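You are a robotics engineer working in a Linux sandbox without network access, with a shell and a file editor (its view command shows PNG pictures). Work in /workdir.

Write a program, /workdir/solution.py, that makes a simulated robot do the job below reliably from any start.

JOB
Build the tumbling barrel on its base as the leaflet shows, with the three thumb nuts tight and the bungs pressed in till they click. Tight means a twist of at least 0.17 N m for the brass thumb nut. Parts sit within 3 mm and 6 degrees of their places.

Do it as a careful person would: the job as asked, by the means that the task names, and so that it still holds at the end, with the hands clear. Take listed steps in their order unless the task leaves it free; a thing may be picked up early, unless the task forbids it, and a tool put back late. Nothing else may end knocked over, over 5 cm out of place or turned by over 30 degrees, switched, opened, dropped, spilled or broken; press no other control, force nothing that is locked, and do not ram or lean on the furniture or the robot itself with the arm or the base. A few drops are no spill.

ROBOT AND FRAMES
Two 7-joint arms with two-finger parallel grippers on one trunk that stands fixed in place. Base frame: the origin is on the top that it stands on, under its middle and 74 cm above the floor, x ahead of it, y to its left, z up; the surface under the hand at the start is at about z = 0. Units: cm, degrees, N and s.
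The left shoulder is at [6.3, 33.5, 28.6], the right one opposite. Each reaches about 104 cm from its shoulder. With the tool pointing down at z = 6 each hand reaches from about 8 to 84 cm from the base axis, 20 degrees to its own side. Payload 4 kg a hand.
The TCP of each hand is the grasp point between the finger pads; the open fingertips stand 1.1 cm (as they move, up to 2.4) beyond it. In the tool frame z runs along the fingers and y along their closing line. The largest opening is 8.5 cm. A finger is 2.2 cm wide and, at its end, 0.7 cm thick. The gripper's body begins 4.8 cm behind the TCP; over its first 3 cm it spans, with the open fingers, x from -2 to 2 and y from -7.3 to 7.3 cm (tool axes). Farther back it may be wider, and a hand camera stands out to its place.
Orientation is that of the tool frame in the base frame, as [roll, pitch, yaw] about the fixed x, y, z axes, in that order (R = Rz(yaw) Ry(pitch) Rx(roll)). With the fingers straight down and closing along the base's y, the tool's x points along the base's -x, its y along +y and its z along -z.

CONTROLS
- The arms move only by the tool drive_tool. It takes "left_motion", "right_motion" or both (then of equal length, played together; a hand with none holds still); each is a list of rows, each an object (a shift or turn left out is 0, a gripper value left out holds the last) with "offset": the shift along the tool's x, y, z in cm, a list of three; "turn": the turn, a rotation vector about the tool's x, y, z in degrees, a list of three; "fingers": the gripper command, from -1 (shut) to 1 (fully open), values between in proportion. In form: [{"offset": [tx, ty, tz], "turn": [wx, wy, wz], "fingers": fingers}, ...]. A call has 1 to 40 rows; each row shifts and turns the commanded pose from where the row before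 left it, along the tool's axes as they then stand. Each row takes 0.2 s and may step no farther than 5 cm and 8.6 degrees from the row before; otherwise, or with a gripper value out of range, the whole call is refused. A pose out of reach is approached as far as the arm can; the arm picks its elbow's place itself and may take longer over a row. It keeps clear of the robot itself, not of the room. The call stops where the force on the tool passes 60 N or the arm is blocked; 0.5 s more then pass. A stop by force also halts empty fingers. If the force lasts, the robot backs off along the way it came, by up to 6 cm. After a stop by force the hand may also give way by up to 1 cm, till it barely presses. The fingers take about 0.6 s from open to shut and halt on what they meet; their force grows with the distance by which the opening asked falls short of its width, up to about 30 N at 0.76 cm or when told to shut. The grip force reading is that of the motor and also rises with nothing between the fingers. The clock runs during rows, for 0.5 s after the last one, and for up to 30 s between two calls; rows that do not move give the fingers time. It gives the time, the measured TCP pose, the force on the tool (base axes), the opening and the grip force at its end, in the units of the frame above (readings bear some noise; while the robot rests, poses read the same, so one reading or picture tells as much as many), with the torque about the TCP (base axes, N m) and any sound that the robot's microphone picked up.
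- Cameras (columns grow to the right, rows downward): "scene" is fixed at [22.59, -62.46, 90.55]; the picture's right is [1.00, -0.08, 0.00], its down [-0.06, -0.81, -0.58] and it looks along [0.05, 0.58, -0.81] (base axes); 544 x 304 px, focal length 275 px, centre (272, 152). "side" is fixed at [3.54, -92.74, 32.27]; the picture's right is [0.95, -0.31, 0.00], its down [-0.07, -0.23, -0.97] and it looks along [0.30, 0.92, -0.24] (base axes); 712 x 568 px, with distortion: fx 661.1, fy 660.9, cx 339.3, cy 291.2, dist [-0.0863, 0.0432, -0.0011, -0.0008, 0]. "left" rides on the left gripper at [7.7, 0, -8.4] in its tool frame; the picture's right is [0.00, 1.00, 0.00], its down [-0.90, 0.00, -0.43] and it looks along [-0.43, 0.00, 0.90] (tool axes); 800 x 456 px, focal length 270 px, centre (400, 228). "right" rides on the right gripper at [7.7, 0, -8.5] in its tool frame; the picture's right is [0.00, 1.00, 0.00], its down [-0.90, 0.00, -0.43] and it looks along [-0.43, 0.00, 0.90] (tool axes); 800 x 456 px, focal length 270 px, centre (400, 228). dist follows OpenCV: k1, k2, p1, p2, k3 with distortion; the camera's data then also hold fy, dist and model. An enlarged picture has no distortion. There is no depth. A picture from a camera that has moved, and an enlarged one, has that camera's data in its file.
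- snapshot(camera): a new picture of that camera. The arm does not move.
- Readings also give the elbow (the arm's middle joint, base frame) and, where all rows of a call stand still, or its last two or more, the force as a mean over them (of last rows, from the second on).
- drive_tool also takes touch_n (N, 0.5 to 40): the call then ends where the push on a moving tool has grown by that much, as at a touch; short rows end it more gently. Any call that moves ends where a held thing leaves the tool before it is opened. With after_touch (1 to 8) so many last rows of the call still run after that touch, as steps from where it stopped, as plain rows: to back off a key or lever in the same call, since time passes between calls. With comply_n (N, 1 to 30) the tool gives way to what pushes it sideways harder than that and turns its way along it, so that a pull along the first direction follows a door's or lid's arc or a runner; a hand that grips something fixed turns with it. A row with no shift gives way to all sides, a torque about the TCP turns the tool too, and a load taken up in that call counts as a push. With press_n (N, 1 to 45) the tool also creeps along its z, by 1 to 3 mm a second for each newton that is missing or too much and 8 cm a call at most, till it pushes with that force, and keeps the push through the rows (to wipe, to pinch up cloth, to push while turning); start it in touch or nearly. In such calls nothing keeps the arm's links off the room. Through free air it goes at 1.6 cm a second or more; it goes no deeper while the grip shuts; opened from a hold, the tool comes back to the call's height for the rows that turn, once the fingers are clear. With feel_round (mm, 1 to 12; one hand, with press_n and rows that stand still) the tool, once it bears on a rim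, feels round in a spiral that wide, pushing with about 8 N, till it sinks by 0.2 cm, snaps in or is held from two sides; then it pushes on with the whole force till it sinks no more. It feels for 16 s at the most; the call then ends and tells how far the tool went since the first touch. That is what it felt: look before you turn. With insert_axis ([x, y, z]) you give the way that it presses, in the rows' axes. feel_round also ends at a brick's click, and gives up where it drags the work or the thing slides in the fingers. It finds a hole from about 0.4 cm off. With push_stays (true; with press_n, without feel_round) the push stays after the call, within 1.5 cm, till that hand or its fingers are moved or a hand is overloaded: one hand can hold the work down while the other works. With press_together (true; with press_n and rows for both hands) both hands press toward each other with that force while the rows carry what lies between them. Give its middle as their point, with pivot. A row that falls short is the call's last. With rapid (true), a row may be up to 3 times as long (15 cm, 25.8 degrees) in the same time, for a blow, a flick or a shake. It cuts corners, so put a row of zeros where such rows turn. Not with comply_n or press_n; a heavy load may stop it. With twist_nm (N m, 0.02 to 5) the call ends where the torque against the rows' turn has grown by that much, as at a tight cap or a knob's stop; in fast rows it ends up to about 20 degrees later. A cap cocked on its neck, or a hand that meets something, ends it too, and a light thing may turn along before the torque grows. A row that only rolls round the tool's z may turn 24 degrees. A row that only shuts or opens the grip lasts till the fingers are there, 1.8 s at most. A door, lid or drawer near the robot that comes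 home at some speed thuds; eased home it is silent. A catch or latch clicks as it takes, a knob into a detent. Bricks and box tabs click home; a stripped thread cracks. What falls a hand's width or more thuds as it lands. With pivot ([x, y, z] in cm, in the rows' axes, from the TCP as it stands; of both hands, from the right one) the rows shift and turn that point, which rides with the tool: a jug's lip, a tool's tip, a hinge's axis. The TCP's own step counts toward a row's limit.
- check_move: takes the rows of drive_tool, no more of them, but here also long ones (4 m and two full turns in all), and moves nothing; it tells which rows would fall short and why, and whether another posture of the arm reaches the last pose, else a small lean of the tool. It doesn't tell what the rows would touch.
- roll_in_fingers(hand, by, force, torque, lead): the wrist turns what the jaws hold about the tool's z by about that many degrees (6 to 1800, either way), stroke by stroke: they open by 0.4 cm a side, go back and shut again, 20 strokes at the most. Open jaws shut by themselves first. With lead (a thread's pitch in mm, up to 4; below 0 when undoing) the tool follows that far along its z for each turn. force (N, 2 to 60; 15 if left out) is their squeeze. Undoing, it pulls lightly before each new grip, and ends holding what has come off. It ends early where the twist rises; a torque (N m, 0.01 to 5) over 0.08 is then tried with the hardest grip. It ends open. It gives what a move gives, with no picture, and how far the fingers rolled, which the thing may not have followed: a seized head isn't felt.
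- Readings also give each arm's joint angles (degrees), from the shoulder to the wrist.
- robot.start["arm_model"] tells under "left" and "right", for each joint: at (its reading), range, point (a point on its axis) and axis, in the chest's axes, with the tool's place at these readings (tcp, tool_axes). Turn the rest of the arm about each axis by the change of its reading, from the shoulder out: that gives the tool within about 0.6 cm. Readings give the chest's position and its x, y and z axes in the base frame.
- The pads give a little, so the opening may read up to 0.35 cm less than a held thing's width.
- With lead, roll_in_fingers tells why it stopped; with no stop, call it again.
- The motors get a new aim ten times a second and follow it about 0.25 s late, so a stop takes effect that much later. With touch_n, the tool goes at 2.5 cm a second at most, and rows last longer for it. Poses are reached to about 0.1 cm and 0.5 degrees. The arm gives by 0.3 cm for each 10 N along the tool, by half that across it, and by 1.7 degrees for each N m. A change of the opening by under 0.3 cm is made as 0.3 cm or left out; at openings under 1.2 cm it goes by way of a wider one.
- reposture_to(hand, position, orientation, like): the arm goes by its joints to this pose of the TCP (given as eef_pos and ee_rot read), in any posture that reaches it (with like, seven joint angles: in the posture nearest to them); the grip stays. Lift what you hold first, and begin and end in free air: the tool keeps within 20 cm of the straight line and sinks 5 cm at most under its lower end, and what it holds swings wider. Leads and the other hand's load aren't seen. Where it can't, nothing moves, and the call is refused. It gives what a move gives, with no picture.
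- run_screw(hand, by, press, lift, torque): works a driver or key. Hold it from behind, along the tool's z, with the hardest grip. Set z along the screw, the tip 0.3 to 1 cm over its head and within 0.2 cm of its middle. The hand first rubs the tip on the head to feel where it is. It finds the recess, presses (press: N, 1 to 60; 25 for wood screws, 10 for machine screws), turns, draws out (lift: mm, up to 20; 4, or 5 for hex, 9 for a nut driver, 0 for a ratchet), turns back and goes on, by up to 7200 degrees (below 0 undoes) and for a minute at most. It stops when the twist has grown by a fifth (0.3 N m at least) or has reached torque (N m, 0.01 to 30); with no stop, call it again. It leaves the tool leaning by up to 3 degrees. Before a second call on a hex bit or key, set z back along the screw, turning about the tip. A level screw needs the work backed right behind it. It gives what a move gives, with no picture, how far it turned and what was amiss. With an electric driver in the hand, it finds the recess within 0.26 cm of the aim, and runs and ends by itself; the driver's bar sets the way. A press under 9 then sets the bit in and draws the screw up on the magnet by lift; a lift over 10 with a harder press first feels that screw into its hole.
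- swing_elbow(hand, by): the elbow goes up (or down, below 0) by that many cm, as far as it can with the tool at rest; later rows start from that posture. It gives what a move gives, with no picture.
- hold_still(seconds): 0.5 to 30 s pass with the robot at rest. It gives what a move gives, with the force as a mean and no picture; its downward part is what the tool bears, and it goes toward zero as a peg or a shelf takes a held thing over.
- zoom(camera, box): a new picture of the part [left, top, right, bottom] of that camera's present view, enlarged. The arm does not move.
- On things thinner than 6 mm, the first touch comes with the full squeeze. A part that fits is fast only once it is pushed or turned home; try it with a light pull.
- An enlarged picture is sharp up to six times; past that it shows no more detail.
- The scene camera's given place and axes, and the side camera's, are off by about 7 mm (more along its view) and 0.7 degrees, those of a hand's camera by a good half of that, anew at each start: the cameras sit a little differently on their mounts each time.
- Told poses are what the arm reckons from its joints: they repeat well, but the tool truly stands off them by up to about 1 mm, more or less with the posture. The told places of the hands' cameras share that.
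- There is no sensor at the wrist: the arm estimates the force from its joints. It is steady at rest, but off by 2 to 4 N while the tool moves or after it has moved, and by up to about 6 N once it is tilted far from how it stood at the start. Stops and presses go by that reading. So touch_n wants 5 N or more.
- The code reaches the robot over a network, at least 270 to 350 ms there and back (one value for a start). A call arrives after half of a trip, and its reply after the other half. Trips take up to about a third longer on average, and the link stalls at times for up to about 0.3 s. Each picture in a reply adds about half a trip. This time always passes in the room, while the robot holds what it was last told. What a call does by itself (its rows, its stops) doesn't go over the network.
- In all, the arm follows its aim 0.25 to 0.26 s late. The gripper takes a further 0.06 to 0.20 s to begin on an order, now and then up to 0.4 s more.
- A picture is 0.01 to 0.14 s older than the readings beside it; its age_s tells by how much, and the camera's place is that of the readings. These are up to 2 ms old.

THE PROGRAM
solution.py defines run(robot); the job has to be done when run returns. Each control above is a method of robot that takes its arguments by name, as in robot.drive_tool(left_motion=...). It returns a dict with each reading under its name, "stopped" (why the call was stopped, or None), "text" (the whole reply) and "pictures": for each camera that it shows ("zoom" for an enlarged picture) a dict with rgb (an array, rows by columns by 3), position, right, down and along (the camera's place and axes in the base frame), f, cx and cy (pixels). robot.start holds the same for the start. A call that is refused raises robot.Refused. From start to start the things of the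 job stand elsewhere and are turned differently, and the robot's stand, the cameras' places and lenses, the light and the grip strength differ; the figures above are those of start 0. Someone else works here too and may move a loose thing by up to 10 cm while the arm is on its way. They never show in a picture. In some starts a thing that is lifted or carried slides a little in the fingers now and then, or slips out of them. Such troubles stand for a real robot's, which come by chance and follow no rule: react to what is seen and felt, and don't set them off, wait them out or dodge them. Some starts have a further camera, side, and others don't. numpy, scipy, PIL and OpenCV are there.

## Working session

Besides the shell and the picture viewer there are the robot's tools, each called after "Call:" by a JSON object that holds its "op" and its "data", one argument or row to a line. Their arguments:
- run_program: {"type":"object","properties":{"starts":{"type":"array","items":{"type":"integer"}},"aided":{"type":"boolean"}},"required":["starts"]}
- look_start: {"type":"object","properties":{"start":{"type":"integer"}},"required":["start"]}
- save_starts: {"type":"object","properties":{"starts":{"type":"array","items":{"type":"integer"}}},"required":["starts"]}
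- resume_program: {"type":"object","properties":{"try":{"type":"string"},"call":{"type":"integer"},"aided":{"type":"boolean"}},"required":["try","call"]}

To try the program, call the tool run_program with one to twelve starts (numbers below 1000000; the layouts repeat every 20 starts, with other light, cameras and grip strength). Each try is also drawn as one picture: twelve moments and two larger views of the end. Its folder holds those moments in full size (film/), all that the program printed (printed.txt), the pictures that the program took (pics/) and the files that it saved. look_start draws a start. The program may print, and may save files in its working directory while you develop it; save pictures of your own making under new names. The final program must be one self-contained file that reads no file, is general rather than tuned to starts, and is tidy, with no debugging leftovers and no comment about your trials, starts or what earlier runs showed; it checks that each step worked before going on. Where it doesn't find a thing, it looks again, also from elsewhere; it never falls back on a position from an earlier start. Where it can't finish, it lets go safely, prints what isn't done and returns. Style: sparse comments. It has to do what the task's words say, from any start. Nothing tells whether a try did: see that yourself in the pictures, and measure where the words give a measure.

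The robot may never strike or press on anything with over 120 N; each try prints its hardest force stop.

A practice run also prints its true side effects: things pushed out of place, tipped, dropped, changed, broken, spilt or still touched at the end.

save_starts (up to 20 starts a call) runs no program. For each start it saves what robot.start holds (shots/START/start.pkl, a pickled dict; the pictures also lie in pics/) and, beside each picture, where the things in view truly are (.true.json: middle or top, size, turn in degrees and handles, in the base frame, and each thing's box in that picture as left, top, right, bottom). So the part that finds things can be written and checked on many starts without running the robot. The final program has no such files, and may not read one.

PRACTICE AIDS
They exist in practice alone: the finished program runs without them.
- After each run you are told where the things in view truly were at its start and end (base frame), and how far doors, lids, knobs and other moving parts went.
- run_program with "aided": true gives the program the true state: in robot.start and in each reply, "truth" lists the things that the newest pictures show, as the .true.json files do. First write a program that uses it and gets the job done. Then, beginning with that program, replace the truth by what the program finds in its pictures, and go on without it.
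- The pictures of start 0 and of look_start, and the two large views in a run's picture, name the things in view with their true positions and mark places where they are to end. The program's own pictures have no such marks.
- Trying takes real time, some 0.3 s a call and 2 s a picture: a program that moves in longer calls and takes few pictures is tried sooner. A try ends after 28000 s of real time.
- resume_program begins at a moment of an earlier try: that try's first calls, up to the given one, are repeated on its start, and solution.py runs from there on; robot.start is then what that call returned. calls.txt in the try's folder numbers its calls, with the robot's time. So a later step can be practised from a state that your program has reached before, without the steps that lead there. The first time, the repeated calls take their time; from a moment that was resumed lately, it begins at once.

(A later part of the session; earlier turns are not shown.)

```bash
cd /workdir && cat dev/src/d_view.py
```

```text
# ---------------------------------------------------------------- pictures

WAYS, COARSE = 12, 6


class View:
    def __init__(self, arm, picture):
        self.arm, self.rgb = arm, np.asarray(picture['rgb'], np.float32)
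        self.size = np.array(self.rgb.shape[1::-1])
        self.f, self.centre = picture['f'], np.array([picture['cx'], picture['cy']]) - 0.5
        self.told = shift(*picture['position'])
        self.told[:3, :3] = Rotation.from_matrix(np.array([picture['right'], picture['down'], picture['along']]).T).as_matrix()
        self.tool = self.told @ inverse(MOUNT)
        self.fingers = fingers(self.tool, arm.opening)
        self.tone, self.depths = np.log(self.rgb + 25), None

    @property
    def camera(self):
        return self.told @ self.arm.error

    def project(self, points, camera=None):
        seen = apply(inverse(self.camera if camera is None else camera), points)
        return self.centre + self.f * seen[..., :2] / np.maximum(seen[..., 2:], 1e-3)

    @property
    def eye(self):
        return self.camera[:3, 3]

    def rays(self, pixels):
        rays = np.insert((pixels - self.centre) / self.f, 2, 1, -1) @ self.camera[:3, :3].T
        return rays / norm(rays)[..., None]

    def cast(self, pixel, z):
        """Where the ray through a pixel is at the height z."""
        ray = self.rays(pixel)
        return self.eye + ray * (z - self.eye[2]) / min(ray[2], -1e-3)

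    def inside(self, pixels):
        return np.all((pixels > 4) & (pixels < self.size - 5), -1)

    def shows(self, points, things=()):
        shown = self.inside(self.project(points))
        for thing in [*self.fingers, *things]:
            shown[shown] = ~thing.hides(self.eye, points[shown])
        return shown

    def sound(self, things):
        """Notes on a coarse grid how far one can see before known things are in the way."""
        pixels = np.indices(self.size // COARSE + 1).T * COARSE
        ends = self.eye + 100 * self.rays(pixels.reshape(-1, 2))
        depths = 100 * np.min([thing.cuts(self.eye, ends) for thing in [*self.fingers, *things]], 0)
        self.depths = cv2.erode(depths.reshape(pixels.shape[:2]), np.ones((2, 2)), anchor=(0, 0))

    def pixel_of(self, points):
        return np.clip(self.project(points) + 0.5, 0, self.size - 1).astype(int).T[::-1]

    def bare(self, points):
        """Which points are in the picture and in front of the known things."""
        return self.inside(self.project(points)) & (norm(points - self.eye) + 0.1 < self.depths[tuple(self.pixel_of(points) // COARSE)].T)

    def outline(self, thing, others=()):
        """The visible samples of a thing's edges and their directions, in its own frame."""
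        edges, eye = thing.kind.edges, apply(inverse(thing.T), self.eye)
        one, other = (np.sum(edges[:, i:i + 3] * (eye - edges[:, :3]), 1) > 0 for i in (6, 9))
        edges = edges[(one != other) | (one & (edges[:, 12] > 0))]
        edges = edges[self.shows(apply(thing.T, edges[:, :3]), {thing, *others})]
        return edges[:, :3], edges[:, 3:6]

    def across(self, points, directions):
        """The pixels of edge samples and the unit normals of the edges there."""
        pixels = self.project(points)
        along = self.project(points + 0.01 * directions) - pixels
        return pixels, along[..., ::-1] * [1, -1] / (norm(along)[..., None] + 1e-9)

    @cached_property
    def hues(self):
        return -np.diff(np.log(cv2.GaussianBlur(self.rgb, (0, 0), 0.8) + 10))

    def hues_at(self, points):
        return self.hues[tuple(self.pixel_of(points))]

    def tinted(self, kind, points):
        hues = self.hues_at(points) - self.arm.wood
        return np.all((hues > kind.hues[0]) & (hues < kind.hues[1]), -1)

    def patches(self, kind):
        """The middle pixel and the area of each patch that has the kind's colour."""
        mask = cv2.inRange(self.hues - self.arm.wood, *kind.hues)
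        mask = cv2.morphologyEx(mask, cv2.MORPH_CLOSE, np.ones((3, 3), np.uint8))
        _, _, stats, middles = cv2.connectedComponentsWithStats(mask)
        return [(middle, area) for middle, area in zip(middles[1:], stats[1:, 4]) if area > 20]

    @cached_property
    def contours(self):
        """Edge pixels, and the direction across them in steps of 180 / WAYS degrees."""
        soft = cv2.GaussianBlur(self.tone, (0, 0), 1.0)
        gx, gy = cv2.Sobel(soft, -1, 1, 0) * 125, cv2.Sobel(soft, -1, 0, 1) * 125
        floor = max(9, 2.2 * np.median(np.hypot(gx, gy).max(2)))
        on = cv2.Canny(gx.astype(np.int16), gy.astype(np.int16), floor, 2 * floor, L2gradient=True) > 0
        return on, np.angle(np.sum((gx + 1j * gy) ** 2, 2)) * WAYS / (2 * np.pi)

    @cached_property
    def gaps(self):
        on, way = self.contours
        return np.array([cv2.distanceTransform(np.uint8(~on | (abs((way - i + WAYS / 2) % WAYS - WAYS / 2) > 1.1)), cv2.DIST_L2, 3)
                         for i in range(WAYS)])

    @cached_property
    def strokes(self):
        """The rays through both ends of each straight edge."""
        found = [cv2.HoughLinesP(np.uint8(gaps == 0), 1, np.radians(0.5), 20, minLineLength=30, maxLineGap=5) for gaps in self.gaps]
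        return self.rays(np.concatenate([lines.reshape(-1, 2, 2) for lines in found if lines is not None]))

    def gap(self, pixels, normals):
        """How far the pixels are from an edge that runs their way."""
        way = np.round(np.arctan2(normals[..., 1], normals[..., 0]) * WAYS / np.pi).astype(int) % WAYS
        column, row = (np.clip(pixels[..., i] + 0.5, 0, self.size[i] - 1).astype(int) for i in (0, 1))
        return self.gaps[way, row, column]

    def nearest_edge(self, pixels, normals, slack):
        """The signed distance to the edge near each pixel, and how clear it is (0 to 1)."""
        steps = np.arange(-12, 12.1, 0.5)
        grid = (pixels[:, None, None] + normals[:, None, None] * steps[:, None, None]
                + normals[:, None, None, ::-1] * [1, -1] * np.arange(-2, 3)[:, None]).astype(np.float32)
        tones = cv2.remap(self.tone, grid.reshape(len(pixels), -1, 2), None, cv2.INTER_LINEAR, borderMode=cv2.BORDER_REPLICATE)
        slope = 2 * norm(gaussian_filter1d(tones.reshape(*grid.shape[:3], 3).mean(2), 2, 1, order=1))
        before, here, after = slope[:, :-2], slope[:, 1:-1], slope[:, 2:]
        clear = np.where((here > before) & (here >= after), here ** 2 / (here ** 2 + 0.025 ** 2), 0)
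        best = np.arange(len(pixels)), np.argmax(clear * here ** 0.3 * np.exp(-(steps[1:-1] / slack[:, None]) ** 2 / 8), 1)
        bend = np.minimum(before[best] - 2 * here[best] + after[best], -1e-6)
        return steps[1:-1][best[1]] + np.clip(0.25 * (before[best] - after[best]) / bend, -1, 1), clear[best]


def moves(points, pivot):
    """How the points shift with each cm and degree that the frame pivot moves: 6 x n x 3."""
    axes = pivot[:3, :3].T[:, None]
    return np.r_[axes + 0 * points, np.radians(np.cross(axes, points - pivot[:3, 3]))]


def moved(T, pivot, by):
    return pivot @ shift(*by[:3]) @ turn(by[3:]) @ inverse(pivot) @ T


def roam(thing, views, spread, others, pivot):
    """A random search, ever narrower, for the move that lays a thing's edges on those in the views."""
    random, tracks = np.random.default_rng(0), []
    for view in views:
        points, directions = view.outline(thing, others)
        points = apply(thing.T, points)
        pixels, normals = view.across(points, directions @ thing.T[:3, :3].T)
        flow = (view.project(points + 0.01 * moves(points, pivot) * spread[:, None, None]) - pixels) * 100
        tracks.append((view, pixels, normals, flow))
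    reach = np.median(np.concatenate([norm(norm(flow).T) for *_, flow in tracks] + [[1]]))
    trials = random.uniform(-1, 1, (2500, 6))
    for width in np.geomspace(0.25, min(0.06, 0.7 / reach), 7):
        score = sum(np.sum(1 / (1 + (view.gap(pixels + np.tensordot(trials, flow, 1), normals) / (1.2 + 0.4 * width * reach)) ** 2), 1)
                    for view, pixels, normals, flow in tracks) * (1 - 0.02 * np.sum(trials ** 2, 1))
        best = trials[np.argsort(-score)[:40]]
        trials = np.repeat(best, 15, 0) + random.normal(0, 1, (600, 6)) * random.uniform(0.2, 1, (600, 1)) * width
        trials = np.r_[best, trials + 0.6 * (random.permutation(trials) - random.permutation(trials)) * (random.random((600, 1)) < 0.4)]
        trials = np.clip(trials, -1.2, 1.2)
    return best[0] * spread


def fit(thing, views, spread, others=(), pivot=None):
    """The pose, within spread (cm and degrees in the frame pivot), at which a thing's edges meet those
    in the views, and the share of them that do."""
    pivot, spread = placed(thing.at(), thing.T) if pivot is None else pivot, np.array(spread, float)
    others = [other for other in others if other is not thing]
    by, share = roam(thing, views, spread, others, pivot), 0.0
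    for turn_ in range(6):
        T = moved(thing.T, pivot, by)
        if turn_ % 3 == 0:
            outlines = [(view, *view.outline(Thing(thing.kind, T), others)) for view in views]
        rows = []
        for view, points, directions in outlines:
            if len(points):
                points = apply(T, points)
                pixels, normals = view.across(points, directions @ T[:3, :3].T)
                slack = np.hypot(0.7, 0.025 * view.f / norm(points - view.eye))
                miss, clear = view.nearest_edge(pixels, normals, slack)
                slopes = np.sum((view.project(points + 0.01 * moves(points, pivot)) - pixels) * normals, 2).T * 100
                rows.append(np.c_[slopes * spread / slack[:, None], miss / slack, clear])
        if sum(map(len, rows)) < 15:
            return thing.T, 0.0
        slopes, miss, clear = np.split(np.concatenate(rows), [6, 7], 1)
        weight = clear / (1 + (miss / 1.5) ** 2) ** 2
        by = by + spread * np.linalg.solve(slopes.T @ (weight * slopes) + 4 * np.eye(6), (slopes.T @ (weight * miss))[:, 0] - 4 * by / spread)
        share = weight.mean()
    return moved(thing.T, pivot, by), share


def best_fit(kind, guesses, views, others, pivot=None):
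    """The best fit from guesses (pose, spread, handicap) and its share of edges met."""
    fits = []
    for T, spread, handicap in guesses:
        T, share = fit(Thing(kind, T), views, spread, others, pivot)
        sunk = max(0, -0.25 - apply(T, kind.corners)[:, 2].min())
        fits.append((T, share, share - handicap - 3 * sunk))
    return max(fits, key=lambda found: found[2], default=(None, 0.0))[:2]


def sweep(tops, views, yaws):
    """Lays edges that all lie at one height everywhere on the table; the pose that meets most edges in the views."""
    pitch, pad, corner, cells = 0.5, 70, np.array([5, -100]), (140, 320)
    grid = np.dstack([*(corner[:, None, None] + pitch * np.indices(cells)), np.full(cells, tops[:, 2].mean())])
    met, seen = np.zeros((WAYS, *cells), np.float32), np.full(cells, 0.3)
    for view in views:
        shown = view.shows(grid.reshape(-1, 3)).reshape(cells)
        slack = 0.7 * view.f / norm(grid[shown] - view.eye)
        seen += shown
        for way in range(WAYS):
            met[way, shown] += np.exp(-(view.gap(*view.across(grid[shown], unit(way * 180 / WAYS))) / slack) ** 2)
    met = np.pad((met - 0.7 * met.mean(0)) / seen, ((0, 0), (pad, pad), (pad, pad))).astype(np.float32)
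    found = []
    for yaw in yaws:
        spots = np.round(apply(rz(yaw), tops[:, :3])[:, :2] / pitch).astype(int) + pad
        ways = np.round((heading(tops[:, 3:6].T) + yaw) * WAYS / 180).astype(int) % WAYS
        score = sum(met[way, i:i + cells[0], j:j + cells[1]] for way, (i, j) in zip(ways, spots)) / len(tops)
        found.append((score.max(), yaw, *grid.reshape(-1, 3)[score.argmax(), :2]))
    score, yaw, x, y = max(found)
    return shift(x, y) @ rz(yaw), score


def crossing(kind, views, near):
    """Where the rays through the kind's patches meet that pass closest to a point; None without two of them."""
    rows = []
    for view in views:
        offs = [np.eye(3) - np.outer(ray, ray) for ray in (view.rays(pixel) for pixel, _ in view.patches(kind))]
        off = min(offs, key=lambda off: norm(off @ (near - view.eye)), default=None)
        if offs and norm(off @ (near - view.eye)) < kind.radius + 2:
            rows.append(np.c_[off, off @ view.eye])
    if len(rows) > 1:
        return np.linalg.lstsq(*np.hsplit(np.concatenate(rows), [3]), rcond=None)[0][:, 0]


def edges_met(view, points, directions, slack):
    """How well the view bears out each edge sample in space, and whether the sample is bare."""
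    bare = view.bare(points)
    return bare * np.exp(-(view.gap(*view.across(points, directions)) * norm(points - view.eye) / view.f / slack) ** 2), bare


def stray_lines(views, length):
    """The ends of straight edges in space that the views agree on and that belong to no known thing."""
    lines = []
    for one, other in combinations(views, 2):
        planes = np.cross(*other.strokes.transpose(1, 0, 2))
        ends = one.eye + (planes @ (other.eye - one.eye) / (one.strokes @ planes.T + 1e-12))[..., None] * one.strokes[:, :, None]
        ends = ends.transpose(0, 2, 1, 3)
        sights = ends.mean(2) - other.eye
        between = np.sum(np.cross(other.strokes[:, 0], sights) * np.cross(sights, other.strokes[:, 1]), 2) > 0
        spans, heights = norm(ends[:, :, 1] - ends[:, :, 0]), ends[..., 2]
        lines.append(ends[between & (spans > 2.5) & (spans < 1.1 * length) & (heights.min(2) > 0.15) & (heights.max(2) < 17)])
    lines = np.concatenate(lines)
    points, spans = np.linspace(lines[:, 0], lines[:, 1], 9), lines[:, 1] - lines[:, 0]
    met, shown = np.sum([edges_met(view, points, spans + 0 * points, 0.15) for view in views], (0, 2))
    found = []
    for i in np.argsort((15 - met) / np.maximum(shown, 27) * norm(spans) ** 0.5)[:600]:
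        if all(norm(points[4, i] - line.mean(0)) > 0.5 for line in found):
            found.append(lines[i])
    return found[:40]


def stray_points(kind, views, near):
    """Points in space that have the kind's colour wherever they are bare."""
    points = near * [1, 1, 0] + np.random.default_rng(0).uniform((-25, -25, 0), (25, 25, 13), (400000, 3))
    votes = sum(view.bare(points) * np.where(view.tinted(kind, points), 1, -9) for view in views)
    return points[votes > 1]


def likeness(kind, poses, views, slack):
    """For many poses of a kind's middle, how well the views bear out its edges and its colour."""
    edges, met, shown = kind.edges[::len(kind.edges) // 70 | 1].copy(), 0, 0
    edges[:, 2] -= kind.height / 2
    for view in views:
        eyes = np.einsum('mji,mj->mi', poses[:, :3, :3], view.eye - poses[:, :3, 3])
        one, other = (eyes @ edges[:, i:i + 3].T > np.sum(edges[:, i:i + 3] * edges[:, :3], 1) for i in (6, 9))
        pose, sample = np.nonzero((one != other) | (one & (edges[:, 12] > 0)))
        arms, directions = (np.einsum('kij,kj->ki', poses[pose, :3, :3], edges[sample, i:i + 3]) for i in (0, 3))
        here, bare = edges_met(view, poses[pose, :3, 3] + arms, directions, slack)
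        tinted = view.tinted(kind, poses[pose, :3, 3] + 0.7 * arms)
        met += np.bincount(pose, here * (0.4 + 0.6 * tinted) + 0.4 * bare * tinted, len(poses))
        shown += np.bincount(pose, bare, len(poses))
    return met / (shown + 30)


def hone(kind, poses, views, slacks):
    """A random search from many poses of a kind's middle: the best likeness and the pose of the part there."""
    random = np.random.default_rng(0)
    for slack in slacks:
        score = likeness(kind, poses, views, slack)
        best = poses[np.argsort(-score)[:10]]
        poses = np.r_[best, np.repeat(best, 15, 0) @ many(*random.normal(0, slack, (2, 150, 3)) * [[[0.5, 0.5, 0.8]], [[5, 5, 15]]])]
    return score.max(), best[0] @ shift(z=-kind.height / 2)


def scatter(kind, points, views):
    """Searches for a part that lies anyhow at some of the points."""
    random = np.random.default_rng(0)
    for _ in range(8 if len(points) else 0):
        poses = many(random.choice(points, 1200), Rotation.from_quat(random.normal(size=(1200, 4))).as_rotvec(degrees=True))
        yield hone(kind, poses, views, np.geomspace(1.3, 0.2, 10))


def pick_out(kind, views, near):
    """Searches for a long part by its colour or along stray lines."""
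    if kind is VANE:
        yield from scatter(kind, stray_points(kind, views, near), views)
    random = np.random.default_rng(0)
    for a, b in stray_lines(views, kind.height):
        play = abs(kind.height - norm(b - a)) / 2
        poses = placed((a + b) / 2, along(b - a)) @ many(np.zeros((300, 3)), random.uniform(0, 360, (300, 1)) * UP)
        poses = poses @ many(np.c_[-random.choice(kind.solids[0].outline, 300), random.uniform(-play, play, 300)], np.zeros((300, 3)))
        yield hone(kind, poses, views, (0.5, 0.35, 0.2))


def calibrate(arm, views, base, others):
    """Finds how the camera truly sits on the hand, and the base, from views of the base and of the open fingers.
    Returns whether the views agree."""
    marks, seen = np.array([[*corner, 1.5] for corner in polygon(6, 6)]), []
    for view in views:
        T, _ = fit(base, [view], (1.8, 1.8, 0.7, 0.6, 0.6, 5), others, base.T)
        T, share = fit(Thing(BASE, T), [view], (0.1, 0.1, 0.3, 1, 1, 0.5), others, T)
        if share > 0.52:
            seen.append((view, view.project(apply(T, marks))))
    if len(seen) < 4:
        return False
    first, tips = arm.first_view, [(0, y, tip(WIDE)) for y in (-4.26, 4.26)]
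    first.fingers = []
    T, share = fit(Thing(PADS, first.tool), [first], (1, 1, 1, 0.1, 0.1, 1), pivot=first.tool)
    pads, weight = first.project(apply(T, tips)), 2 * (share > 0.65)

    def poses(x):
        return shift(*x[:3]) @ turn(x[3:6]), base.T @ shift(*x[6:8]) @ rz(x[8])

    def misses(x):
        error, T = poses(x)
        return np.r_[x / 4, weight * (first.project(apply(first.tool, tips), first.told @ error) - pads).ravel(),
                     np.ravel([view.project(apply(T, marks), view.told @ error) - pixels for view, pixels in seen])]

    found = least_squares(misses, np.zeros(9), loss='soft_l1')
    arm.error, base.T = poses(found.x)
    return np.abs(found.fun[9:]).mean() < 1.2
```

```bash
cd /workdir && sed -n 1,330p dev/src/e_job.py
```

```text
# ---------------------------------------------------------------- the job

CARRY = 17.8
PITCHES = (0, 10, -10, 15, -15, 20, -20, 25, -25, 30, -30)
STILL = (0.35, 0.35, 0.03, 0.3, 0.3, 1.5)
SNUG = (0.5, 0.5, 0.4, 3, 3, 6)
NUDGES = [(0, 0), (0, 0), (0.12, 0), (-0.12, 0), (0, 0.12), (0, -0.12), (0.25, 0), (-0.25, 0)]


def circle(point, radius):
    return np.array([point + radius * unit(angle) for angle in range(0, 360, 30)])


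class Job:
    def __init__(self, robot):
        self.arms = [Arm(robot, 'right'), Arm(robot, 'left')]
        self.arm, self.able = self.arms[0], []
        self.fixed = [Thing(COLUMN, raised(shift(*point), 0)) for point in (UP, *(arm.shoulder for arm in self.arms))]
        self.built, self.loose, self.failed, self.offset = [], [], [], np.zeros(2)

    @property
    def things(self):
        return self.fixed + self.built + self.loose

    def missing(self, kind):
        return sum(len(places) for other, places in STEPS if other is kind) - sum(thing.kind is kind for thing in self.things)

    def filled(self, kind, place):
        return any(part.kind is kind and apart(part.T, self.base.T @ place) < 1 for part in self.built)

    # ------------------------------------------------------------ moving

    def clearance(self, points, skip=None):
        return min(thing.distance(points) for thing in self.things if thing is not skip)

    def cost(self, arm, T, opening, part=None, lift=0.0, least=0.05, limit=np.inf):
        """How awkward and how tight it is to bring the hand down to T from lift above it; infinite over the limit."""
        points = apply(T, hand_points(opening))
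        if points[:, 2].min() < 0.03:
            return np.inf
        strain = max(arm.strain(T), arm.strain(shift(z=lift) @ T))
        if strain >= limit or part and part.distance(points) < 0.03:
            return np.inf
        clear = self.clearance(points, part)
        tried = sum(np.linalg.norm((T - other) * [3, 3, 3, 1]) < 1 for other in self.failed)
        return strain + 2 * max(0, 1.2 - clear) + 3 * tried if clear > least else np.inf

    def route(self, T, opening=0.0):
        """The lowest clear way to above T, or None."""
        arm = self.arm
        points, cramped = hand_points(max(arm.opening, opening)), arm.strain(arm.aim) == np.inf
        load = apply(arm.load.T, arm.load.kind.edges[::3, :3]) if arm.load else points[:0]
        spare = {thing: thing.distance(apply(raised(arm.aim, 30), np.r_[points, load])) - 0.1 for thing in self.things}
        for room, height, bulge in product((1.8, 0.7, 0.1), np.arange(min(arm.aim[2, 3], T[2, 3], 46), 48, 2), (0, -7, 7, -14)):
            way = arm.way(T, height, bulge)
            easy = [arm.strain(P) < np.inf for P in way[1:]]
            if all(easy) or cramped and easy[-1] and easy == sorted(easy):
                path = np.array([np.r_[apply(P, points), apply(P, load) - 1.2 * UP] for P in way])
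                path = np.linspace(path[:-1], path[1:], 3).reshape(-1, 3)
                if path[:, 2].min() > room and all(thing.distance(path) > min(room, spare[thing]) for thing in self.things):
                    return way
        return None

    def move(self, T, opening=None):
        """Takes the hand to T; with a load, it stays above T at the height of the way."""
        way = self.route(T, opening or 0.0)
        if not way:
            raise Setback('there is no clear way')
        self.arm.go(*way, way[-1] if self.arm.load else T, opening=opening)

    def rise(self):
        """Straight up and out of the work; there the arm may untwist."""
        arm = self.arm
        if arm.aim[2, 3] < 20:
            arm.drive([shift(z=2) @ arm.aim], step=1)
            arm.drive([raised(arm.aim, 22)])
        if arm.twisted() and not arm.load:
            arm.drive([raised(arm.aim, max(arm.aim[2, 3], 27))])
            arm.reposture()

    def park(self):
        self.move(self.arm.home)
        if self.arm.twisted():
            self.arm.reposture()

    def use(self, arm):
        if arm is not self.arm:
            self.park()
            self.arm = arm

    # ------------------------------------------------------------ finding things

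    def survey(self, reach):
        for self.arm in self.arms:
            self.arm.go(raised(self.arm.aim, max(self.arm.aim[2, 3], 32)))
        self.park()
        views = []
        for arm in self.arms:
            self.use(arm)
            for azimuth in np.array([-35, 0, 40]) * np.sign(arm.shoulder[1]):
                self.move(shift(*(arm.shoulder + reach * unit(azimuth) + 13 * UP)) @ down(azimuth / 2, 8), 0.0)
                self.rise()
                views.append(arm.picture())
            (base, met), (rack, also) = sweep(BASE_TOPS, views, range(0, 120, 4)), sweep(RACK_TOPS, views, range(0, 360, 3))
            if met > 0.4 and also > 0.2:
                break
        else:
            raise Setback('the base and the rack are not to be seen')
        self.base = Thing(BASE, max((base @ rz(angle) for angle in BASE.turns), key=lambda T: T[:, 1] @ rack[:, 1]))
        self.built = [self.base]
        self.furnish(rack)
        self.able = [arm for arm in self.arms if apart(self.base.T, shift(*arm.shoulder)) < 74 and self.calibrate(arm)]
        self.furnish(self.measure_rack())
        guesses = [(shift(y=y) @ self.leaflet.T, (2, 3, 0.05, 0.2, 0.5, 5), 0) for y in (-4, 0, 4)]
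        self.leaflet.T, _ = best_fit(LEAFLET, guesses, views, [], placed(self.leaflet.T[:3, 3], self.station))
        for view in views:
            if view.arm in self.able:
                self.notice(view)

    def furnish(self, rack):
        self.rack, self.station = Thing(RACK, rack), rack @ shift(y=-18)
        self.leaflet = Thing(LEAFLET, self.station @ shift(15.5, 1) @ rx(90))
        self.fixed[3:] = [self.rack, self.leaflet, Thing(STRIP, self.station), Thing(WALL, self.station),
                          *(Thing(NEXT_BENCH, self.station @ shift(y=y)) for y in (80, -100))]
        self.loose = [Thing(kind, rack @ T) for kind, T in STOCK]

    def calibrate(self, arm):
        self.use(arm)
        radial, views = self.base.T[:3, 3] - arm.shoulder, []
        azimuth, radius = heading(radial), norm(radial[:2])
        above = shift(*(self.base.T[:3, 3] + 22 * UP + (np.clip(radius, 33, 60) - radius) * unit(azimuth)))
        rim = np.r_[circle(self.base.at(0), 10.5), circle(self.base.at(0), 12)]
        for wrist, aside in ((90, 6), (0, -9), (0, 9), (-90, -6), (-45, 0), (45, 0)):
            with suppress(Setback):
                self.move(above @ down(azimuth + wrist) @ shift(y=aside), WIDE)
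                views.append(arm.picture(rim))
            if len(views) >= 4 and calibrate(arm, views, self.base, self.things):
                arm.wood = np.median(np.concatenate([view.hues_at(rim[view.shows(rim, self.things)]) for view in views]), 0)
                return True
        return False

    def measure_rack(self):
        views, stocked = [], Thing(STOCKED, self.rack.T)
        for view in islice(self.look_round(apply(self.rack.T, [0, 7, 11]), stocked.corners(), 14), 5):
            views.append(view)
            if len(views) > 1:
                T, share = fit(stocked, views, (2, 2, 0.05, 0.1, 0.1, 4), pivot=stocked.T @ shift(y=7))
                if share > 0.45:
                    return T
        raise Setback('the rack is not to be made out')

    def look_round(self, point, frame, distance):
        """Views of a point from ever new sides, the easiest first; frame is what they are to show."""
        stands, sides = [], []
        for arm, yaw, pitch, more in product(self.able, range(0, 360, 30), (0, -20, 20, -40, 40), (0, 7, 14)):
            T = shift(*point) @ down(yaw, pitch) @ shift(z=-distance - more)
            stands.append((arm.strain(T) + abs(pitch) / 12 + more / 4 + 5 * (arm is not self.arm), arm, T))
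        for cost, arm, T in sorted(stands, key=lambda stand: stand[0]):
            eye = (T @ MOUNT)[:3, 3]
            side = (eye - point) / norm(eye - point)
            if (cost < np.inf and all(side @ other < 0.9 for other in sides) and self.cost(arm, T, WIDE, least=2) < np.inf
                    and not any(thing.hides(eye, np.array([point]))[0] for thing in self.things if thing.distance([point]) > 0)):
                with suppress(Setback):
                    self.use(arm)
                    self.move(T, WIDE)
                    sides.append(side)
                    yield arm.picture(frame)

    def sightings(self, kind, view):
        """Where patches of a kind's colour and size lie on the bench or on the barrel."""
        others, points = [thing for thing in self.things if thing in self.built or thing.kind not in (PLATE, NUT, BUNG)], []
        for pixel, area in view.patches(kind):
            point = view.cast(pixel, 11.8 + kind.height / 2)
            if len(self.built) < 14 or norm((point - self.base.at())[:2]) > 9.7:
                point = view.cast(pixel, 0.2 + kind.height / 2)
            seen, on_bench = apply(inverse(view.camera), point), apply(inverse(self.station), point)[:2]
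            area *= seen[2] ** 3 / norm(seen) / view.f ** 2 / (np.pi * kind.radius ** 2)
            if (0.3 < area < 1.8 and np.all((on_bench > BENCH[0]) & (on_bench < BENCH[1]))
                    and view.shows(point[None], [thing for thing in others if thing.kind not in (RACK, BASE)])[0]):
                points.append(point)
        return points

    def notice(self, view, known=None):
        """Brings the list of the coloured parts up to date."""
        for kind in (PLATE, NUT, BUNG):
            points = self.sightings(kind, view)
            for part in [part for part in self.loose if part.kind is kind and part is not known]:
                others = [thing for thing in self.things if thing.kind is not kind]
                if all(norm(point - part.at()) > kind.radius for point in points) and view.shows(part.corners()[::9], others).all():
                    self.loose.remove(part)
            for point in points:
                if all(norm(part.at() - point) > 1.6 * kind.radius for part in self.things if part.kind is kind):
                    self.loose.append(Thing(kind, shift(*(point - (0.2 + kind.height / 2) * UP))))

    def plausible(self, part, views):
        """Whether a part at this pose is clear of the bench and the known things, and shows its colour."""
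        middle = part.kind.height / 2 * UP
        core = apply(part.T, np.concatenate([middle + (part.kind.corners - middle) * [0.9, 0.9, z] for z in (0.15, 0.5)]))
        tinted = np.concatenate([view.tinted(part.kind, core[view.shows(core, self.things)]) for view in views])
        return (tinted.sum() > 0.4 * len(tinted) + 3 and part.corners()[:, 2].min() > -0.5
                and not any(thing.holds(core).mean() > 0.2 for thing in self.things))

    def likeliest(self, kind, found, views):
        """The best poses that a search finds in the views."""
        for view in views:
            view.sound(self.things)
        poses = (T for _, T in sorted(found, key=lambda find: -find[0]))
        return list(islice((T for T in poses if self.plausible(Thing(kind, T), views)), 6))

    def search(self, kind, point):
        """Looks round a point for parts that aren't accounted for, and gives those it finds."""
        known, views = list(self.loose), []
        for view in islice(self.look_round(point, np.r_[circle(point * [1, 1, 0], 17), [point]], 20), 4):
            views.append(view)
            self.notice(view)
            if not kind.long and any(part.kind is kind and part not in known for part in self.loose):
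                break
        if kind.long and len(views) > 1:
            homes = [self.rack.T @ T for other, T in STOCK if other is kind]
            homes += [self.base.T @ T for other, places in STEPS if other is kind for T in places]
            guesses = [(T, SNUG, 0) for T in self.likeliest(kind, pick_out(kind, views, point), views)]
            guesses += [(T, STILL, 0) for T in homes if self.plausible(Thing(kind, T), views)]
            T, share = best_fit(kind, guesses, views, self.things)
            if share > 0.4:
                self.loose.append(Thing(kind, T))
        for part in [part for part in self.loose if part.kind is kind and part not in known]:
            if part in self.loose and self.examine(part):
                yield part

    def comb(self, kind, point):
        """Searches ever farther from a point while parts of a kind are missing."""
        cells = [apply(self.station, [x, y, 4]) for x, y in product((-24, 0, 24), (-48, -24, 0, 22, 40))]
        for cell in [point, *sorted(cells, key=lambda cell: norm(cell - point))]:
            if self.missing(kind) > 0:
                yield from self.search(kind, cell)

    def examine(self, part):
        """Finds how a loose part lies from close views; False if it isn't there."""
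        kind, views = part.kind, []
        self.loose.remove(part)
        around = np.r_[part.corners(), circle(part.at(), kind.radius + 2)]
        top = np.r_[part.at()[:2], around[:, 2].max() - 1]
        for view in islice(self.look_round(top, around, 8 + max(kind.radius, kind.height / 2)), 4):
            views.append(view)
            for guesses in self.guesses(part, views) if len(views) > 1 else ():
                T, share = best_fit(kind, guesses, views, self.things)
                if share > 0.6 - 0.03 * len(views) and self.plausible(Thing(kind, T), views):
                    part.T, part.doubted = T, False
                    part.square_up()
                    self.loose.append(part)
                    self.notice(self.arm.picture(), part)
                    return True
        return False

    def guesses(self, part, views):
        """Lists of poses that a part may have, the likelier list first."""
        kind, half, same = part.kind, shift(z=-part.kind.height / 2), [(part.T, SNUG, 0.02)]
        if kind.long:
            yield same + [(T, (1.2, 1.2, 0.5, 6, 6, 15), 0.05) for T in (part.T, shift(z=-part.corners()[:, 2].min()) @ part.T)]
            return
        point = crossing(kind, views, part.at())
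        if point is None:
            return
        if kind is PLATE:
            yield same + [(shift(*point[:2]) @ rz(yaw), (1.5, 1.5, 0.05, 0.3, 0.3, 12), 0) for yaw in range(0, 120, 20)]
            poses = self.likeliest(kind, scatter(kind, [point], views), views)
            yield [(T @ rz(yaw), (0.7, 0.7, 0.7, 5, 5, 22), 0) for T, yaw in product(poses, (0, 40, 80))]
            return
        yield same + [(shift(*point) @ rx(flip) @ half, (0.45, 0.45, 0.5, tilt, tilt, 0.1), tilt / 400)
                      for flip, tilt in product((0, 180), (0.2, 22))]
        yield [(shift(*point) @ turn(tilt * unit(side)) @ half, (0.35, 0.35, 0.35, 14, 14, 0.1), 0)
               for tilt, side in product((20, 40, 62, 90, 112, 158), range(0, 360, 30))]

    def parts(self, kind, goal):
        """Loose parts of a kind, each known to be there: one that fell, then the listed ones, then any on the bench."""
        dropped, self.arm.dropped = self.arm.dropped, None
        if dropped:
            yield from (part for part in self.comb(dropped.kind, np.r_[dropped.at()[:2], 4]) if part.kind is kind)

        def urgency(part):
            plan = self.plan(part, goal)
            return not part.doubted, not plan, plan and round(lean(plan[1]))

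        for part in sorted((part for part in self.loose if part.kind is kind), key=urgency):
            if part in self.loose:
                if kind.long and not part.doubted or self.examine(part):
                    yield part
                else:
                    yield from self.comb(kind, part.at())
        yield from self.comb(kind, self.base.at())

    # ------------------------------------------------------------ taking parts

    def easiest_turn(self, arm, kind, G, goal, part=None):
        """The cost and the angle of the turn about the goal that best suits a hand at the pose G on the part."""
        best, seat = (np.inf, 0), apply(goal, [1.4 * UP])
        for angle in kind.turns:
            T = goal @ rz(angle) @ G
            extra = (kind is NUT) * abs(arm.polar(T)[3] - 80) / 20
            extra += 1.5 * any(other.hides((T @ MOUNT)[:3, 3], seat)[0] for other in self.built[1:] if kind is not PLATE)
            best = min(best, (extra + self.cost(arm, T, kind.width + 0.6, part, CARRY - goal[2, 3], limit=best[0] - extra), angle))
        return best

    def plan(self, part, goal):
        """The easiest way to take an upright part to the goal: arm, its pose on the part, width and opening, or None."""
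        kind, best, plan = part.kind, np.inf if lean(part.T) < 8 else 0, None
        for pitch, arm, yaw in product((0,) if kind in (NUT, BUNG) else PITCHES, self.able, kind.yaws):
            cost, G = abs(pitch) / 5 + 3.5 * (arm is not self.arm), kind.grasp(yaw, pitch)
            if cost < best:
                pick, angle = min((self.cost(arm, part.T @ rz(a) @ G, kind.width + 1.5, part, CARRY), a) for a in kind.turns)
                if cost + pick < best and (total := cost + pick + self.easiest_turn(arm, kind, G, goal, part)[0]) < best:
                    best, plan = total, (arm, rz(angle) @ G, kind.width, kind.width + 1.5)
        return plan

    def take(self, part, arm, G, width, opening, lift=2.5):
        """Grips a part with the hand at the pose G on it, and lifts it a little."""
        self.use(arm)
        self.failed.append(part.T @ G)
        part.doubted, tips = True, (part.T @ G @ shift(z=TIP))[2, 3]
        self.move(shift(z=part.corners()[:, 2].max() + 2.5 - tips) @ part.T @ G, opening)
        free = True
        for left in range(3, -1, -1):
            view = arm.picture(part.corners())
            guesses = [(part.T, STILL, 0), (part.T, (0.3, 0.3, 0.03, 5, 5, 1.5), 0.2)]
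            T, share = best_fit(part.kind, guesses, [view], [thing for thing in self.things if thing is not part], shift(*part.T[:3, 3]))
            if share < 0.33:
                raise Setback('it has moved')
            part.T = T
```

```bash
cd /workdir && sed -n 330,660p dev/src/e_job.py
```

```text
            part.T = T
            miss = inverse(view.tool) @ T @ G
            if norm(miss[:3, 3]) < (0.12 if free and left else 0.3):
                break
            if not (free and left):
                raise Setback('the fingers met something')
            free = arm.step(T @ G, view, touch_n=10)
        arm.grip(0.0)
        if not (BUNG.width if part.kind is BUNG else width) - 0.3 < arm.opening < width + 0.3:
            arm.grip(opening)
            raise Setback('the grip failed')
        self.loose.remove(part)
        arm.holds = [shift(x=miss[0, 3], z=miss[2, 3]) @ inverse(part.kind.righted(G, width))]
        arm.load = Thing(part.kind, arm.holds[0])
        arm.go(shift(z=lift) @ arm.aim, step=0.8)
        self.failed.pop()

    def fetch(self, kind, place):
        """Takes a part so that it can go to its place, or brings one a step nearer to that."""
        goal, stuck = self.base.T @ place, None
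        for part in self.parts(kind, goal):
            if part.is_at(goal) and kind not in (NUT, BUNG):
                self.loose.remove(part)
                return self.built.append(part)
            if plan := self.plan(part, goal):
                if kind in (NUT, BUNG) and apart(part.T, goal) < 0.4:
                    self.take(part, *plan, lift=0)
                    return self.fasten(place) and self.check(kind, place)
                return self.take(part, *plan)
            if self.restage(part, goal):
                return None
            stuck = stuck or part
        if not stuck:
            raise Trouble(f'no {kind.name} is to be found')
        if not any(self.restage(part) for part in self.blockers(stuck)):
            raise Trouble(f'no {kind.name} is within reach')

    def blockers(self, stuck):
        """The fewest loose neighbours that have to go before a part can be pinched."""
        loose, spots = self.loose, self.spots(stuck)
        near = sorted((part for part in loose if part is not stuck), key=lambda part: norm(part.at(0.2) - stuck.at()) - part.kind.radius)
        for count in (1, 2, 3, 5):
            self.loose = near[count:] + [stuck]
            plan, self.loose = self.regrip(stuck, spots), loose
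            if plan:
                points = apply(stuck.T @ plan[1], hand_points(plan[3]))
                return sorted(near[:count], key=lambda part: part.distance(points))
        return []

    def spots(self, part, goal=None):
        """Free places on the bench, the handiest first, from which the part could go to the goal, or else out of the way."""
        kind, found, spots = part.kind, [], []
        for x, y in product(range(-28, 30, 4), range(-50, 40, 4)):
            T = self.station @ shift(x, y)
            area = np.concatenate([circle(T[:3, 3], r) for r in np.linspace(0, kind.radius + 1.5 + kind.height / 5, 4)])
            strain = min(arm.strain(T @ kind.grasp(heading(T[:3, 3] - arm.shoulder), 0)) + 3 * (arm is not self.arm) for arm in self.able)
            if strain < np.inf and T[0, 3] > 14 and self.clearance(area, part) > 2 and (goal is not None or apart(T, part.T) > 18):
                found.append((strain + apart(T, part.T) / 15, T))
        for _, T in sorted(found, key=lambda spot: spot[0]):
            if len(spots) < 7 and all(apart(T, other) > 7 for other in spots) and (goal is None or self.plan(Thing(kind, T), goal)):
                spots.append(T)
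        return spots

    def landings(self, arm, part, G, width, rest, spots, limit=np.inf):
        """The cost and the pose of each way, the easiest first, to put a part down in the attitude rest."""
        goals = [(rank / 5 + arm.strain(spot @ rz(yaw) @ rest @ G), spot @ rz(yaw) @ rest)
                 for (rank, spot), yaw in product(enumerate(spots), range(0, 360, 30))]
        for cost, goal in sorted(goals, key=lambda goal: goal[0]):
            T = shift(z=0.4) @ goal
            if (cost < limit and self.cost(arm, T @ G, min(width + 0.8, WIDE), None if arm.load else Thing(part.kind, T), 10) < cost + 3
                    and self.clearance(apply(goal, part.kind.corners), part) > 1):
                yield cost, goal

    def pinches(self, part):
        """Ways to pinch a part as it lies and to turn it about the fingers' closing line, the plainest first: cost, the
        hand's pose at the part's axis, the width, how far the fingers right the part, its attitude when it is put down."""
        kind, up, found = part.kind, part.T[2, :3], []
        for (yaw, width), spin, angle in product(kind.holds.items(), kind.turns, range(0, 360, 15)):
            R = rz(spin + yaw) @ ry(angle)
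            slant, axis = 90 - np.degrees(np.arccos(np.clip(R[:3, 1] @ up, -1, 1))), np.cross(up, R[:3, 1])
            across = shift(x=(width < 1) * (kind.radius - 0.9) * np.clip(2 * up[0], -1, 1))
            for give in (0, 0.6 * slant, slant) if width < 1 and 12 < abs(slant) < 62 else (0,):
                F = across @ turn(give * axis / max(norm(axis), 1e-9)) @ R
                pitch = 180 - lean(part.T @ F)
                if pitch < 62 and abs(slant - give) < 30:
                    cost = (pitch / 29) ** 2 + abs(slant - give) / 6 + abs(give) / 15 + 1.5 * (width > 3.5)
                    found += [(cost + more, F, width, abs(give), rest) for more, rest in kind.rests(R)]
        return sorted(found, key=lambda pinch: pinch[0])

    def regrip(self, part, spots):
        """The easiest way to take a part to one of the spots: arm, its pose on the part, width and opening, or None."""
        kind, best, plan = part.kind, np.inf, None
        for (cost, F, width, give, rest), arm, station in product(self.pinches(part), self.able, kind.stations):
            cost += 3 * (arm is not self.arm)
            if cost >= best:
                continue
            F = part.T @ shift(z=station) @ F
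            for depth in (1.2, 0.8, 0.55, 0.33, 0.18, 0.0)[:6 if kind is VANE or kind is STAVE and part.T[2, 1] > 0 else 4]:
                T = shift(z=abs(F[2, 2]) + 0.8 * abs(F[2, 0]) - depth) @ F @ shift(z=1 - tip(width))
                opening = min(round(width + 1.1 + max(depth, 0.8) * give / 22, 1), WIDE)
                pick = cost + 1.2 - depth + self.cost(arm, T, opening, part, 12, limit=best - cost)
                if pick < best:
                    G = inverse(part.T) @ T
                    for more, _ in islice(self.landings(arm, part, kind.righted(G, width), width, rest, spots, best - pick), 1):
                        best, plan = pick + more, (arm, G, width, opening)
                    break
        return plan

    def restage(self, part, goal=None):
        """Puts a part where it can be taken anew: upright if that can be done in one go, else on its side."""
        spots = self.spots(part, goal)
        if plan := self.regrip(part, spots):
            self.take(part, *plan)
            self.put_down(spots)
        return plan

    def put_down(self, spots):
        arm, G = self.arm, inverse(self.arm.holds[0])
        for _, rest in sorted(arm.load.kind.rests(G), key=lambda rest: rest[0]):
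            for _, goal in islice(self.landings(arm, arm.load, G, arm.opening, rest, spots), 12):
                if self.route(shift(z=2) @ goal @ G):
                    self.failed.append(shift(z=0.4) @ goal @ G)
                    self.move(shift(z=2) @ goal @ G)
                    self.failed.pop()
                    for height in (0.8, -0.5):
                        view = arm.picture(arm.held().corners())
                        self.fit_load(view, (1.2, 0.06, 1.2, 0.3, 12, 0.3))
                        free = arm.step(shift(z=height) @ goal @ inverse(arm.load.T), view, touch_n=6)
                    if free:
                        arm.drive([shift(z=-3) @ arm.aim], step=0.3, touch_n=6)
                    self.loose.append(self.let_go())
                    return self.rise()
        raise Setback('there is no room to put it down')

    def let_go(self):
        arm = self.arm
        part, arm.load = arm.held(), None
        arm.grip(min(arm.opening + 0.7, WIDE))
        part.doubted = True
        return part

    # ------------------------------------------------------------ mounting parts

    def fit_load(self, view, *spreads):
        """Finds how the part lies in the fingers: as before, or slid down, or swung too."""
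        arm, size = self.arm, self.arm.load.kind.height / 10
        pivot = placed(apply(view.tool, UP), rz(heading(view.tool[:3, 1]) - 90))
        guesses = [(view.tool @ T, (0.1 * size, 0.06, 0.1 * size, 0.3, 0.7, 0.3), 0) for T in arm.holds]
        corners, last = arm.held(view).corners(), view.tool @ arm.holds[-1]
        if not arm.load.kind.long or view.shows(corners[corners[:, 2] < corners[:, 2].min() + 1], self.things).any():
            guesses += [(shift(z=-1.2 * size ** 0.5) @ last, (0.1 * size, 0.06, 1.3 * size ** 0.5, 0.3, 0.7, 0.3), 0.05),
                        (shift(z=-0.4) @ last, (0.25 * size, 0.06, 1.3 * size ** 0.5, 0.3, 6 / size ** 0.5, 0.3), 0.2)]
        T, share = best_fit(arm.load.kind, guesses + [(last, spread, 0.12) for spread in spreads], [view], self.things, pivot)
        if share > 0.4:
            arm.load.T = inverse(view.tool) @ T
            if all(np.linalg.norm((arm.load.T - other) * [5, 5, 5, 1]) > 0.3 for other in arm.holds):
                arm.holds[1:] = [arm.load.T]

    def follow_base(self, view, others=(), reach=0):
        """Keeps track of the base, which stands loose, by itself or by the plate on it."""
        anchor = next((part for part in self.built if part.kind is PLATE), self.base)
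        others, self.base.doubted = [*(thing for thing in self.things if thing is not anchor), *others], False
        if len(view.outline(anchor, others)[0]) < 50:
            return
        guesses = [(anchor.T, (0.25, 0.25, 0.02, 0.05, 0.05, 0.5), 0)]
        guesses += [(shift(x, y) @ anchor.T, (1.5, 1.5, 0.02, 0.05, 0.05, 8 + reach), 0.12)
                    for x, y in product(range(-reach, reach + 1, 3), repeat=2)]
        T, share = best_fit(anchor.kind, guesses, [view], others)
        if share > 0.45:
            change = raised(shift(*T[:3, 3]) @ rz(heading(T[:, 0])), anchor.T[2, 3]) @ inverse(anchor.T)
            for part in self.built:
                part.T = change @ part.T
        self.base.doubted = 0 < share < 0.35

    def watch(self, place):
        """Looks at the held part and its place. Returns the view and the pose that the part is to reach."""
        arm, kind = self.arm, self.arm.load.kind
        view = arm.picture(np.r_[arm.held().corners(), circle((self.base.T @ place)[:3, 3], 5)])
        self.fit_load(view)
        if kind is not PLATE:
            self.follow_base(view, [arm.held(view)])
        goal = self.base.T @ place
        rod, others = Thing(ROD, raised(goal, 0)), [arm.held(view), *self.built[1:]]
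        if kind in (TUBE, NUT) and view.shows(circle(rod.at(1), 0.3), others).all():
            T, share = fit(rod, [view], (0.25, 0.25, 0.01, 0.01, 0.01, 0.1), others)
            if share > 0.5:
                self.offset = T[:2, 3] - rod.T[:2, 3]
        return view, shift(*self.offset) @ goal

    def insert(self, place):
        arm, kind = self.arm, self.arm.load.kind
        cost, angle = self.easiest_turn(arm, kind, inverse(arm.holds[0]), self.base.T @ place)
        if cost == np.inf or abs(arm.opening - kind.width) > 0.3 or kind in (NUT, BUNG) and lean(arm.load.T) < 170:
            return self.put_down(self.spots(arm.held(), self.base.T @ place))
        place, self.offset = place @ rz(angle), np.zeros(2)
        goal = self.base.T @ place
        self.failed.append(goal @ inverse(arm.holds[0]))
        aside = shift(*(0.8 * (kind in (VANE, STAVE)) * unit(heading(goal[:3, 3] - self.base.T[:3, 3]))))
        self.move(aside @ shift(z=kind.entry + 3) @ goal @ inverse(arm.load.T))
        view, goal = self.watch(place)
        if self.base.doubted and kind is not PLATE:
            arm.go(raised(arm.aim, max(arm.aim[2, 3], 30)))
            self.follow_base(arm.picture(), [arm.held()], 12)
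            raise Setback('the base has moved')
        if arm.held(view).T[2, 3] > goal[2, 3] + kind.entry + 6:
            arm.step(aside @ shift(z=kind.entry + 3) @ goal @ inverse(arm.load.T), view, touch_n=10)
            view, goal = self.watch(place)
        for nudge in NUDGES:
            for _ in range(3):
                free = arm.step(shift(z=kind.entry + 0.6) @ goal @ inverse(arm.load.T), view, touch_n=10)
                view, goal = self.watch(place)
                if free and abs(arm.held(view).T[2, 3] - goal[2, 3] - kind.entry - 0.6) < 0.4:
                    break
            T = shift(*(arm.T[:3, :2] @ nudge)[:2], -0.6) @ goal @ inverse(arm.load.T)
            if arm.step(T, view, touch_n=6 if kind in (NUT, BUNG) else 10):
                arm.drive([shift(z=-3) @ arm.aim], step=0.3, touch_n=8)
            if self.fasten(place) if kind in (NUT, BUNG) else self.settle(place):
                return self.check(kind, place)
            view, goal = self.watch(place)
        raise Setback('it does not go in')

    def settle(self, place):
        """Lets go of a part that bears on its seat; one that sticks on the way there is worked home first."""
        arm, kind = self.arm, self.arm.load.kind
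        for radius in (0.1, 0.2, 0.2, None):
            view, goal = self.watch(place)
            short = arm.held(view).T[2, 3] - goal[2, 3]
            if short < (0.55 if kind is not PLATE else 0.25 if radius != 0.1 else -1):
                return self.let_go()
            if short > kind.entry - 0.3 or not radius:
                return None
            arm.wiggle(radius)

    def fasten(self, place):
        """Presses in the bung or screws on the nut that bears on its place."""
        arm, goal = self.arm, self.base.T @ place
        if arm.load.kind is BUNG:
            arm.feel_in(25)
            return ('snap' in arm.reply.get('heard', '') or arm.held().T[2, 3] < goal[2, 3] + 0.15) and self.let_go()
        arm.feel_in(8)
        start, arm.load = shift(*arm.held().T[:3, 3]) @ down(heading(arm.aim[:, 0])), None
        for angle in (300, 900, 900, 900, 900):
            if arm.roll(angle) and arm.roll(60):
                return True
            arm.go(*arm.way(raised(start, min(arm.T[2, 3], goal[2, 3] + NUT.grasp(0, 0)[2, 3] + 0.45)), 0))
        arm.dropped = Thing(NUT, goal)
        raise Setback('it does not get tight')

    def check(self, kind, place):
        """Looks at a part that was let go at its place."""
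        arm, part = self.arm, Thing(kind, self.base.T @ place)
        arm.drive([shift(z=2) @ arm.aim], step=1)
        arm.drive([shift(z=kind.height - kind.level) @ arm.aim], step=3)
        view = arm.picture(np.r_[part.corners(), circle(part.at(0), 5)])
        if kind is not PLATE:
            self.follow_base(view, [part])
        goal = part.T = self.base.T @ place
        tilt = kind.height / 8
        part.T, share = fit(part, [view], (0.2, 0.2, 0.05, tilt, tilt, 1), self.things, goal)
        self.rise()
        self.loose.append(part)
        if not (share > 0.5 and part.is_at(goal) or self.examine(part) and part.is_at(goal)):
            self.arm.dropped = None if part in self.loose else part
            raise Setback('it does not sit in its place')
        self.loose.remove(part)
        self.built.append(part)
        if kind is PLATE:
            self.base.T = raised(part.T @ inverse(place), 0)

    def mount(self, kind, place):
        self.failed, tries = [], 0
        for _ in range(24):
            try:
                tries = tries + 1 if self.arm.load else 0
                if not self.arm.load:
                    self.fetch(kind, place)
                elif tries > 3 or self.arm.load.kind is not kind:
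                    self.put_down(self.spots(self.arm.held()))
                else:
                    self.insert(place)
            except Setback as setback:
                print(f'{kind.name}: {setback}')
                with suppress(Setback):
                    self.rise()
            if self.filled(kind, place):
                return
        raise Trouble(f'a {kind.name} could not be mounted')

    def build(self):
        for reach in (40, 50, 34):
            try:
                self.survey(reach)
                break
            except Setback as setback:
                print(setback)
                self.built, self.able = [], []
        else:
            raise Trouble('the work is not to be found')
        for kind, places in STEPS:
            for place in places:
                self.mount(kind, place)

    def withdraw(self):
        if self.arm.load:
            with suppress(Setback):
                self.put_down(self.spots(self.arm.held()))
        if self.arm.load:
            with suppress(Setback):
                self.arm.drive([raised(self.arm.aim, 0)], step=0.5, touch_n=6)
                self.let_go()
        with suppress(Setback):
            self.rise()
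            self.park()


def run(robot):
    job = Job(robot)
    try:
        job.build()
        print('The barrel is built.')
    except (Trouble, robot.Refused) as trouble:
        undone = [kind.name for kind, places in STEPS for place in places if not job.filled(kind, place)]
        print(f'Stopped: {trouble}. Not mounted: {", ".join(undone)}.')
    job.withdraw()
```

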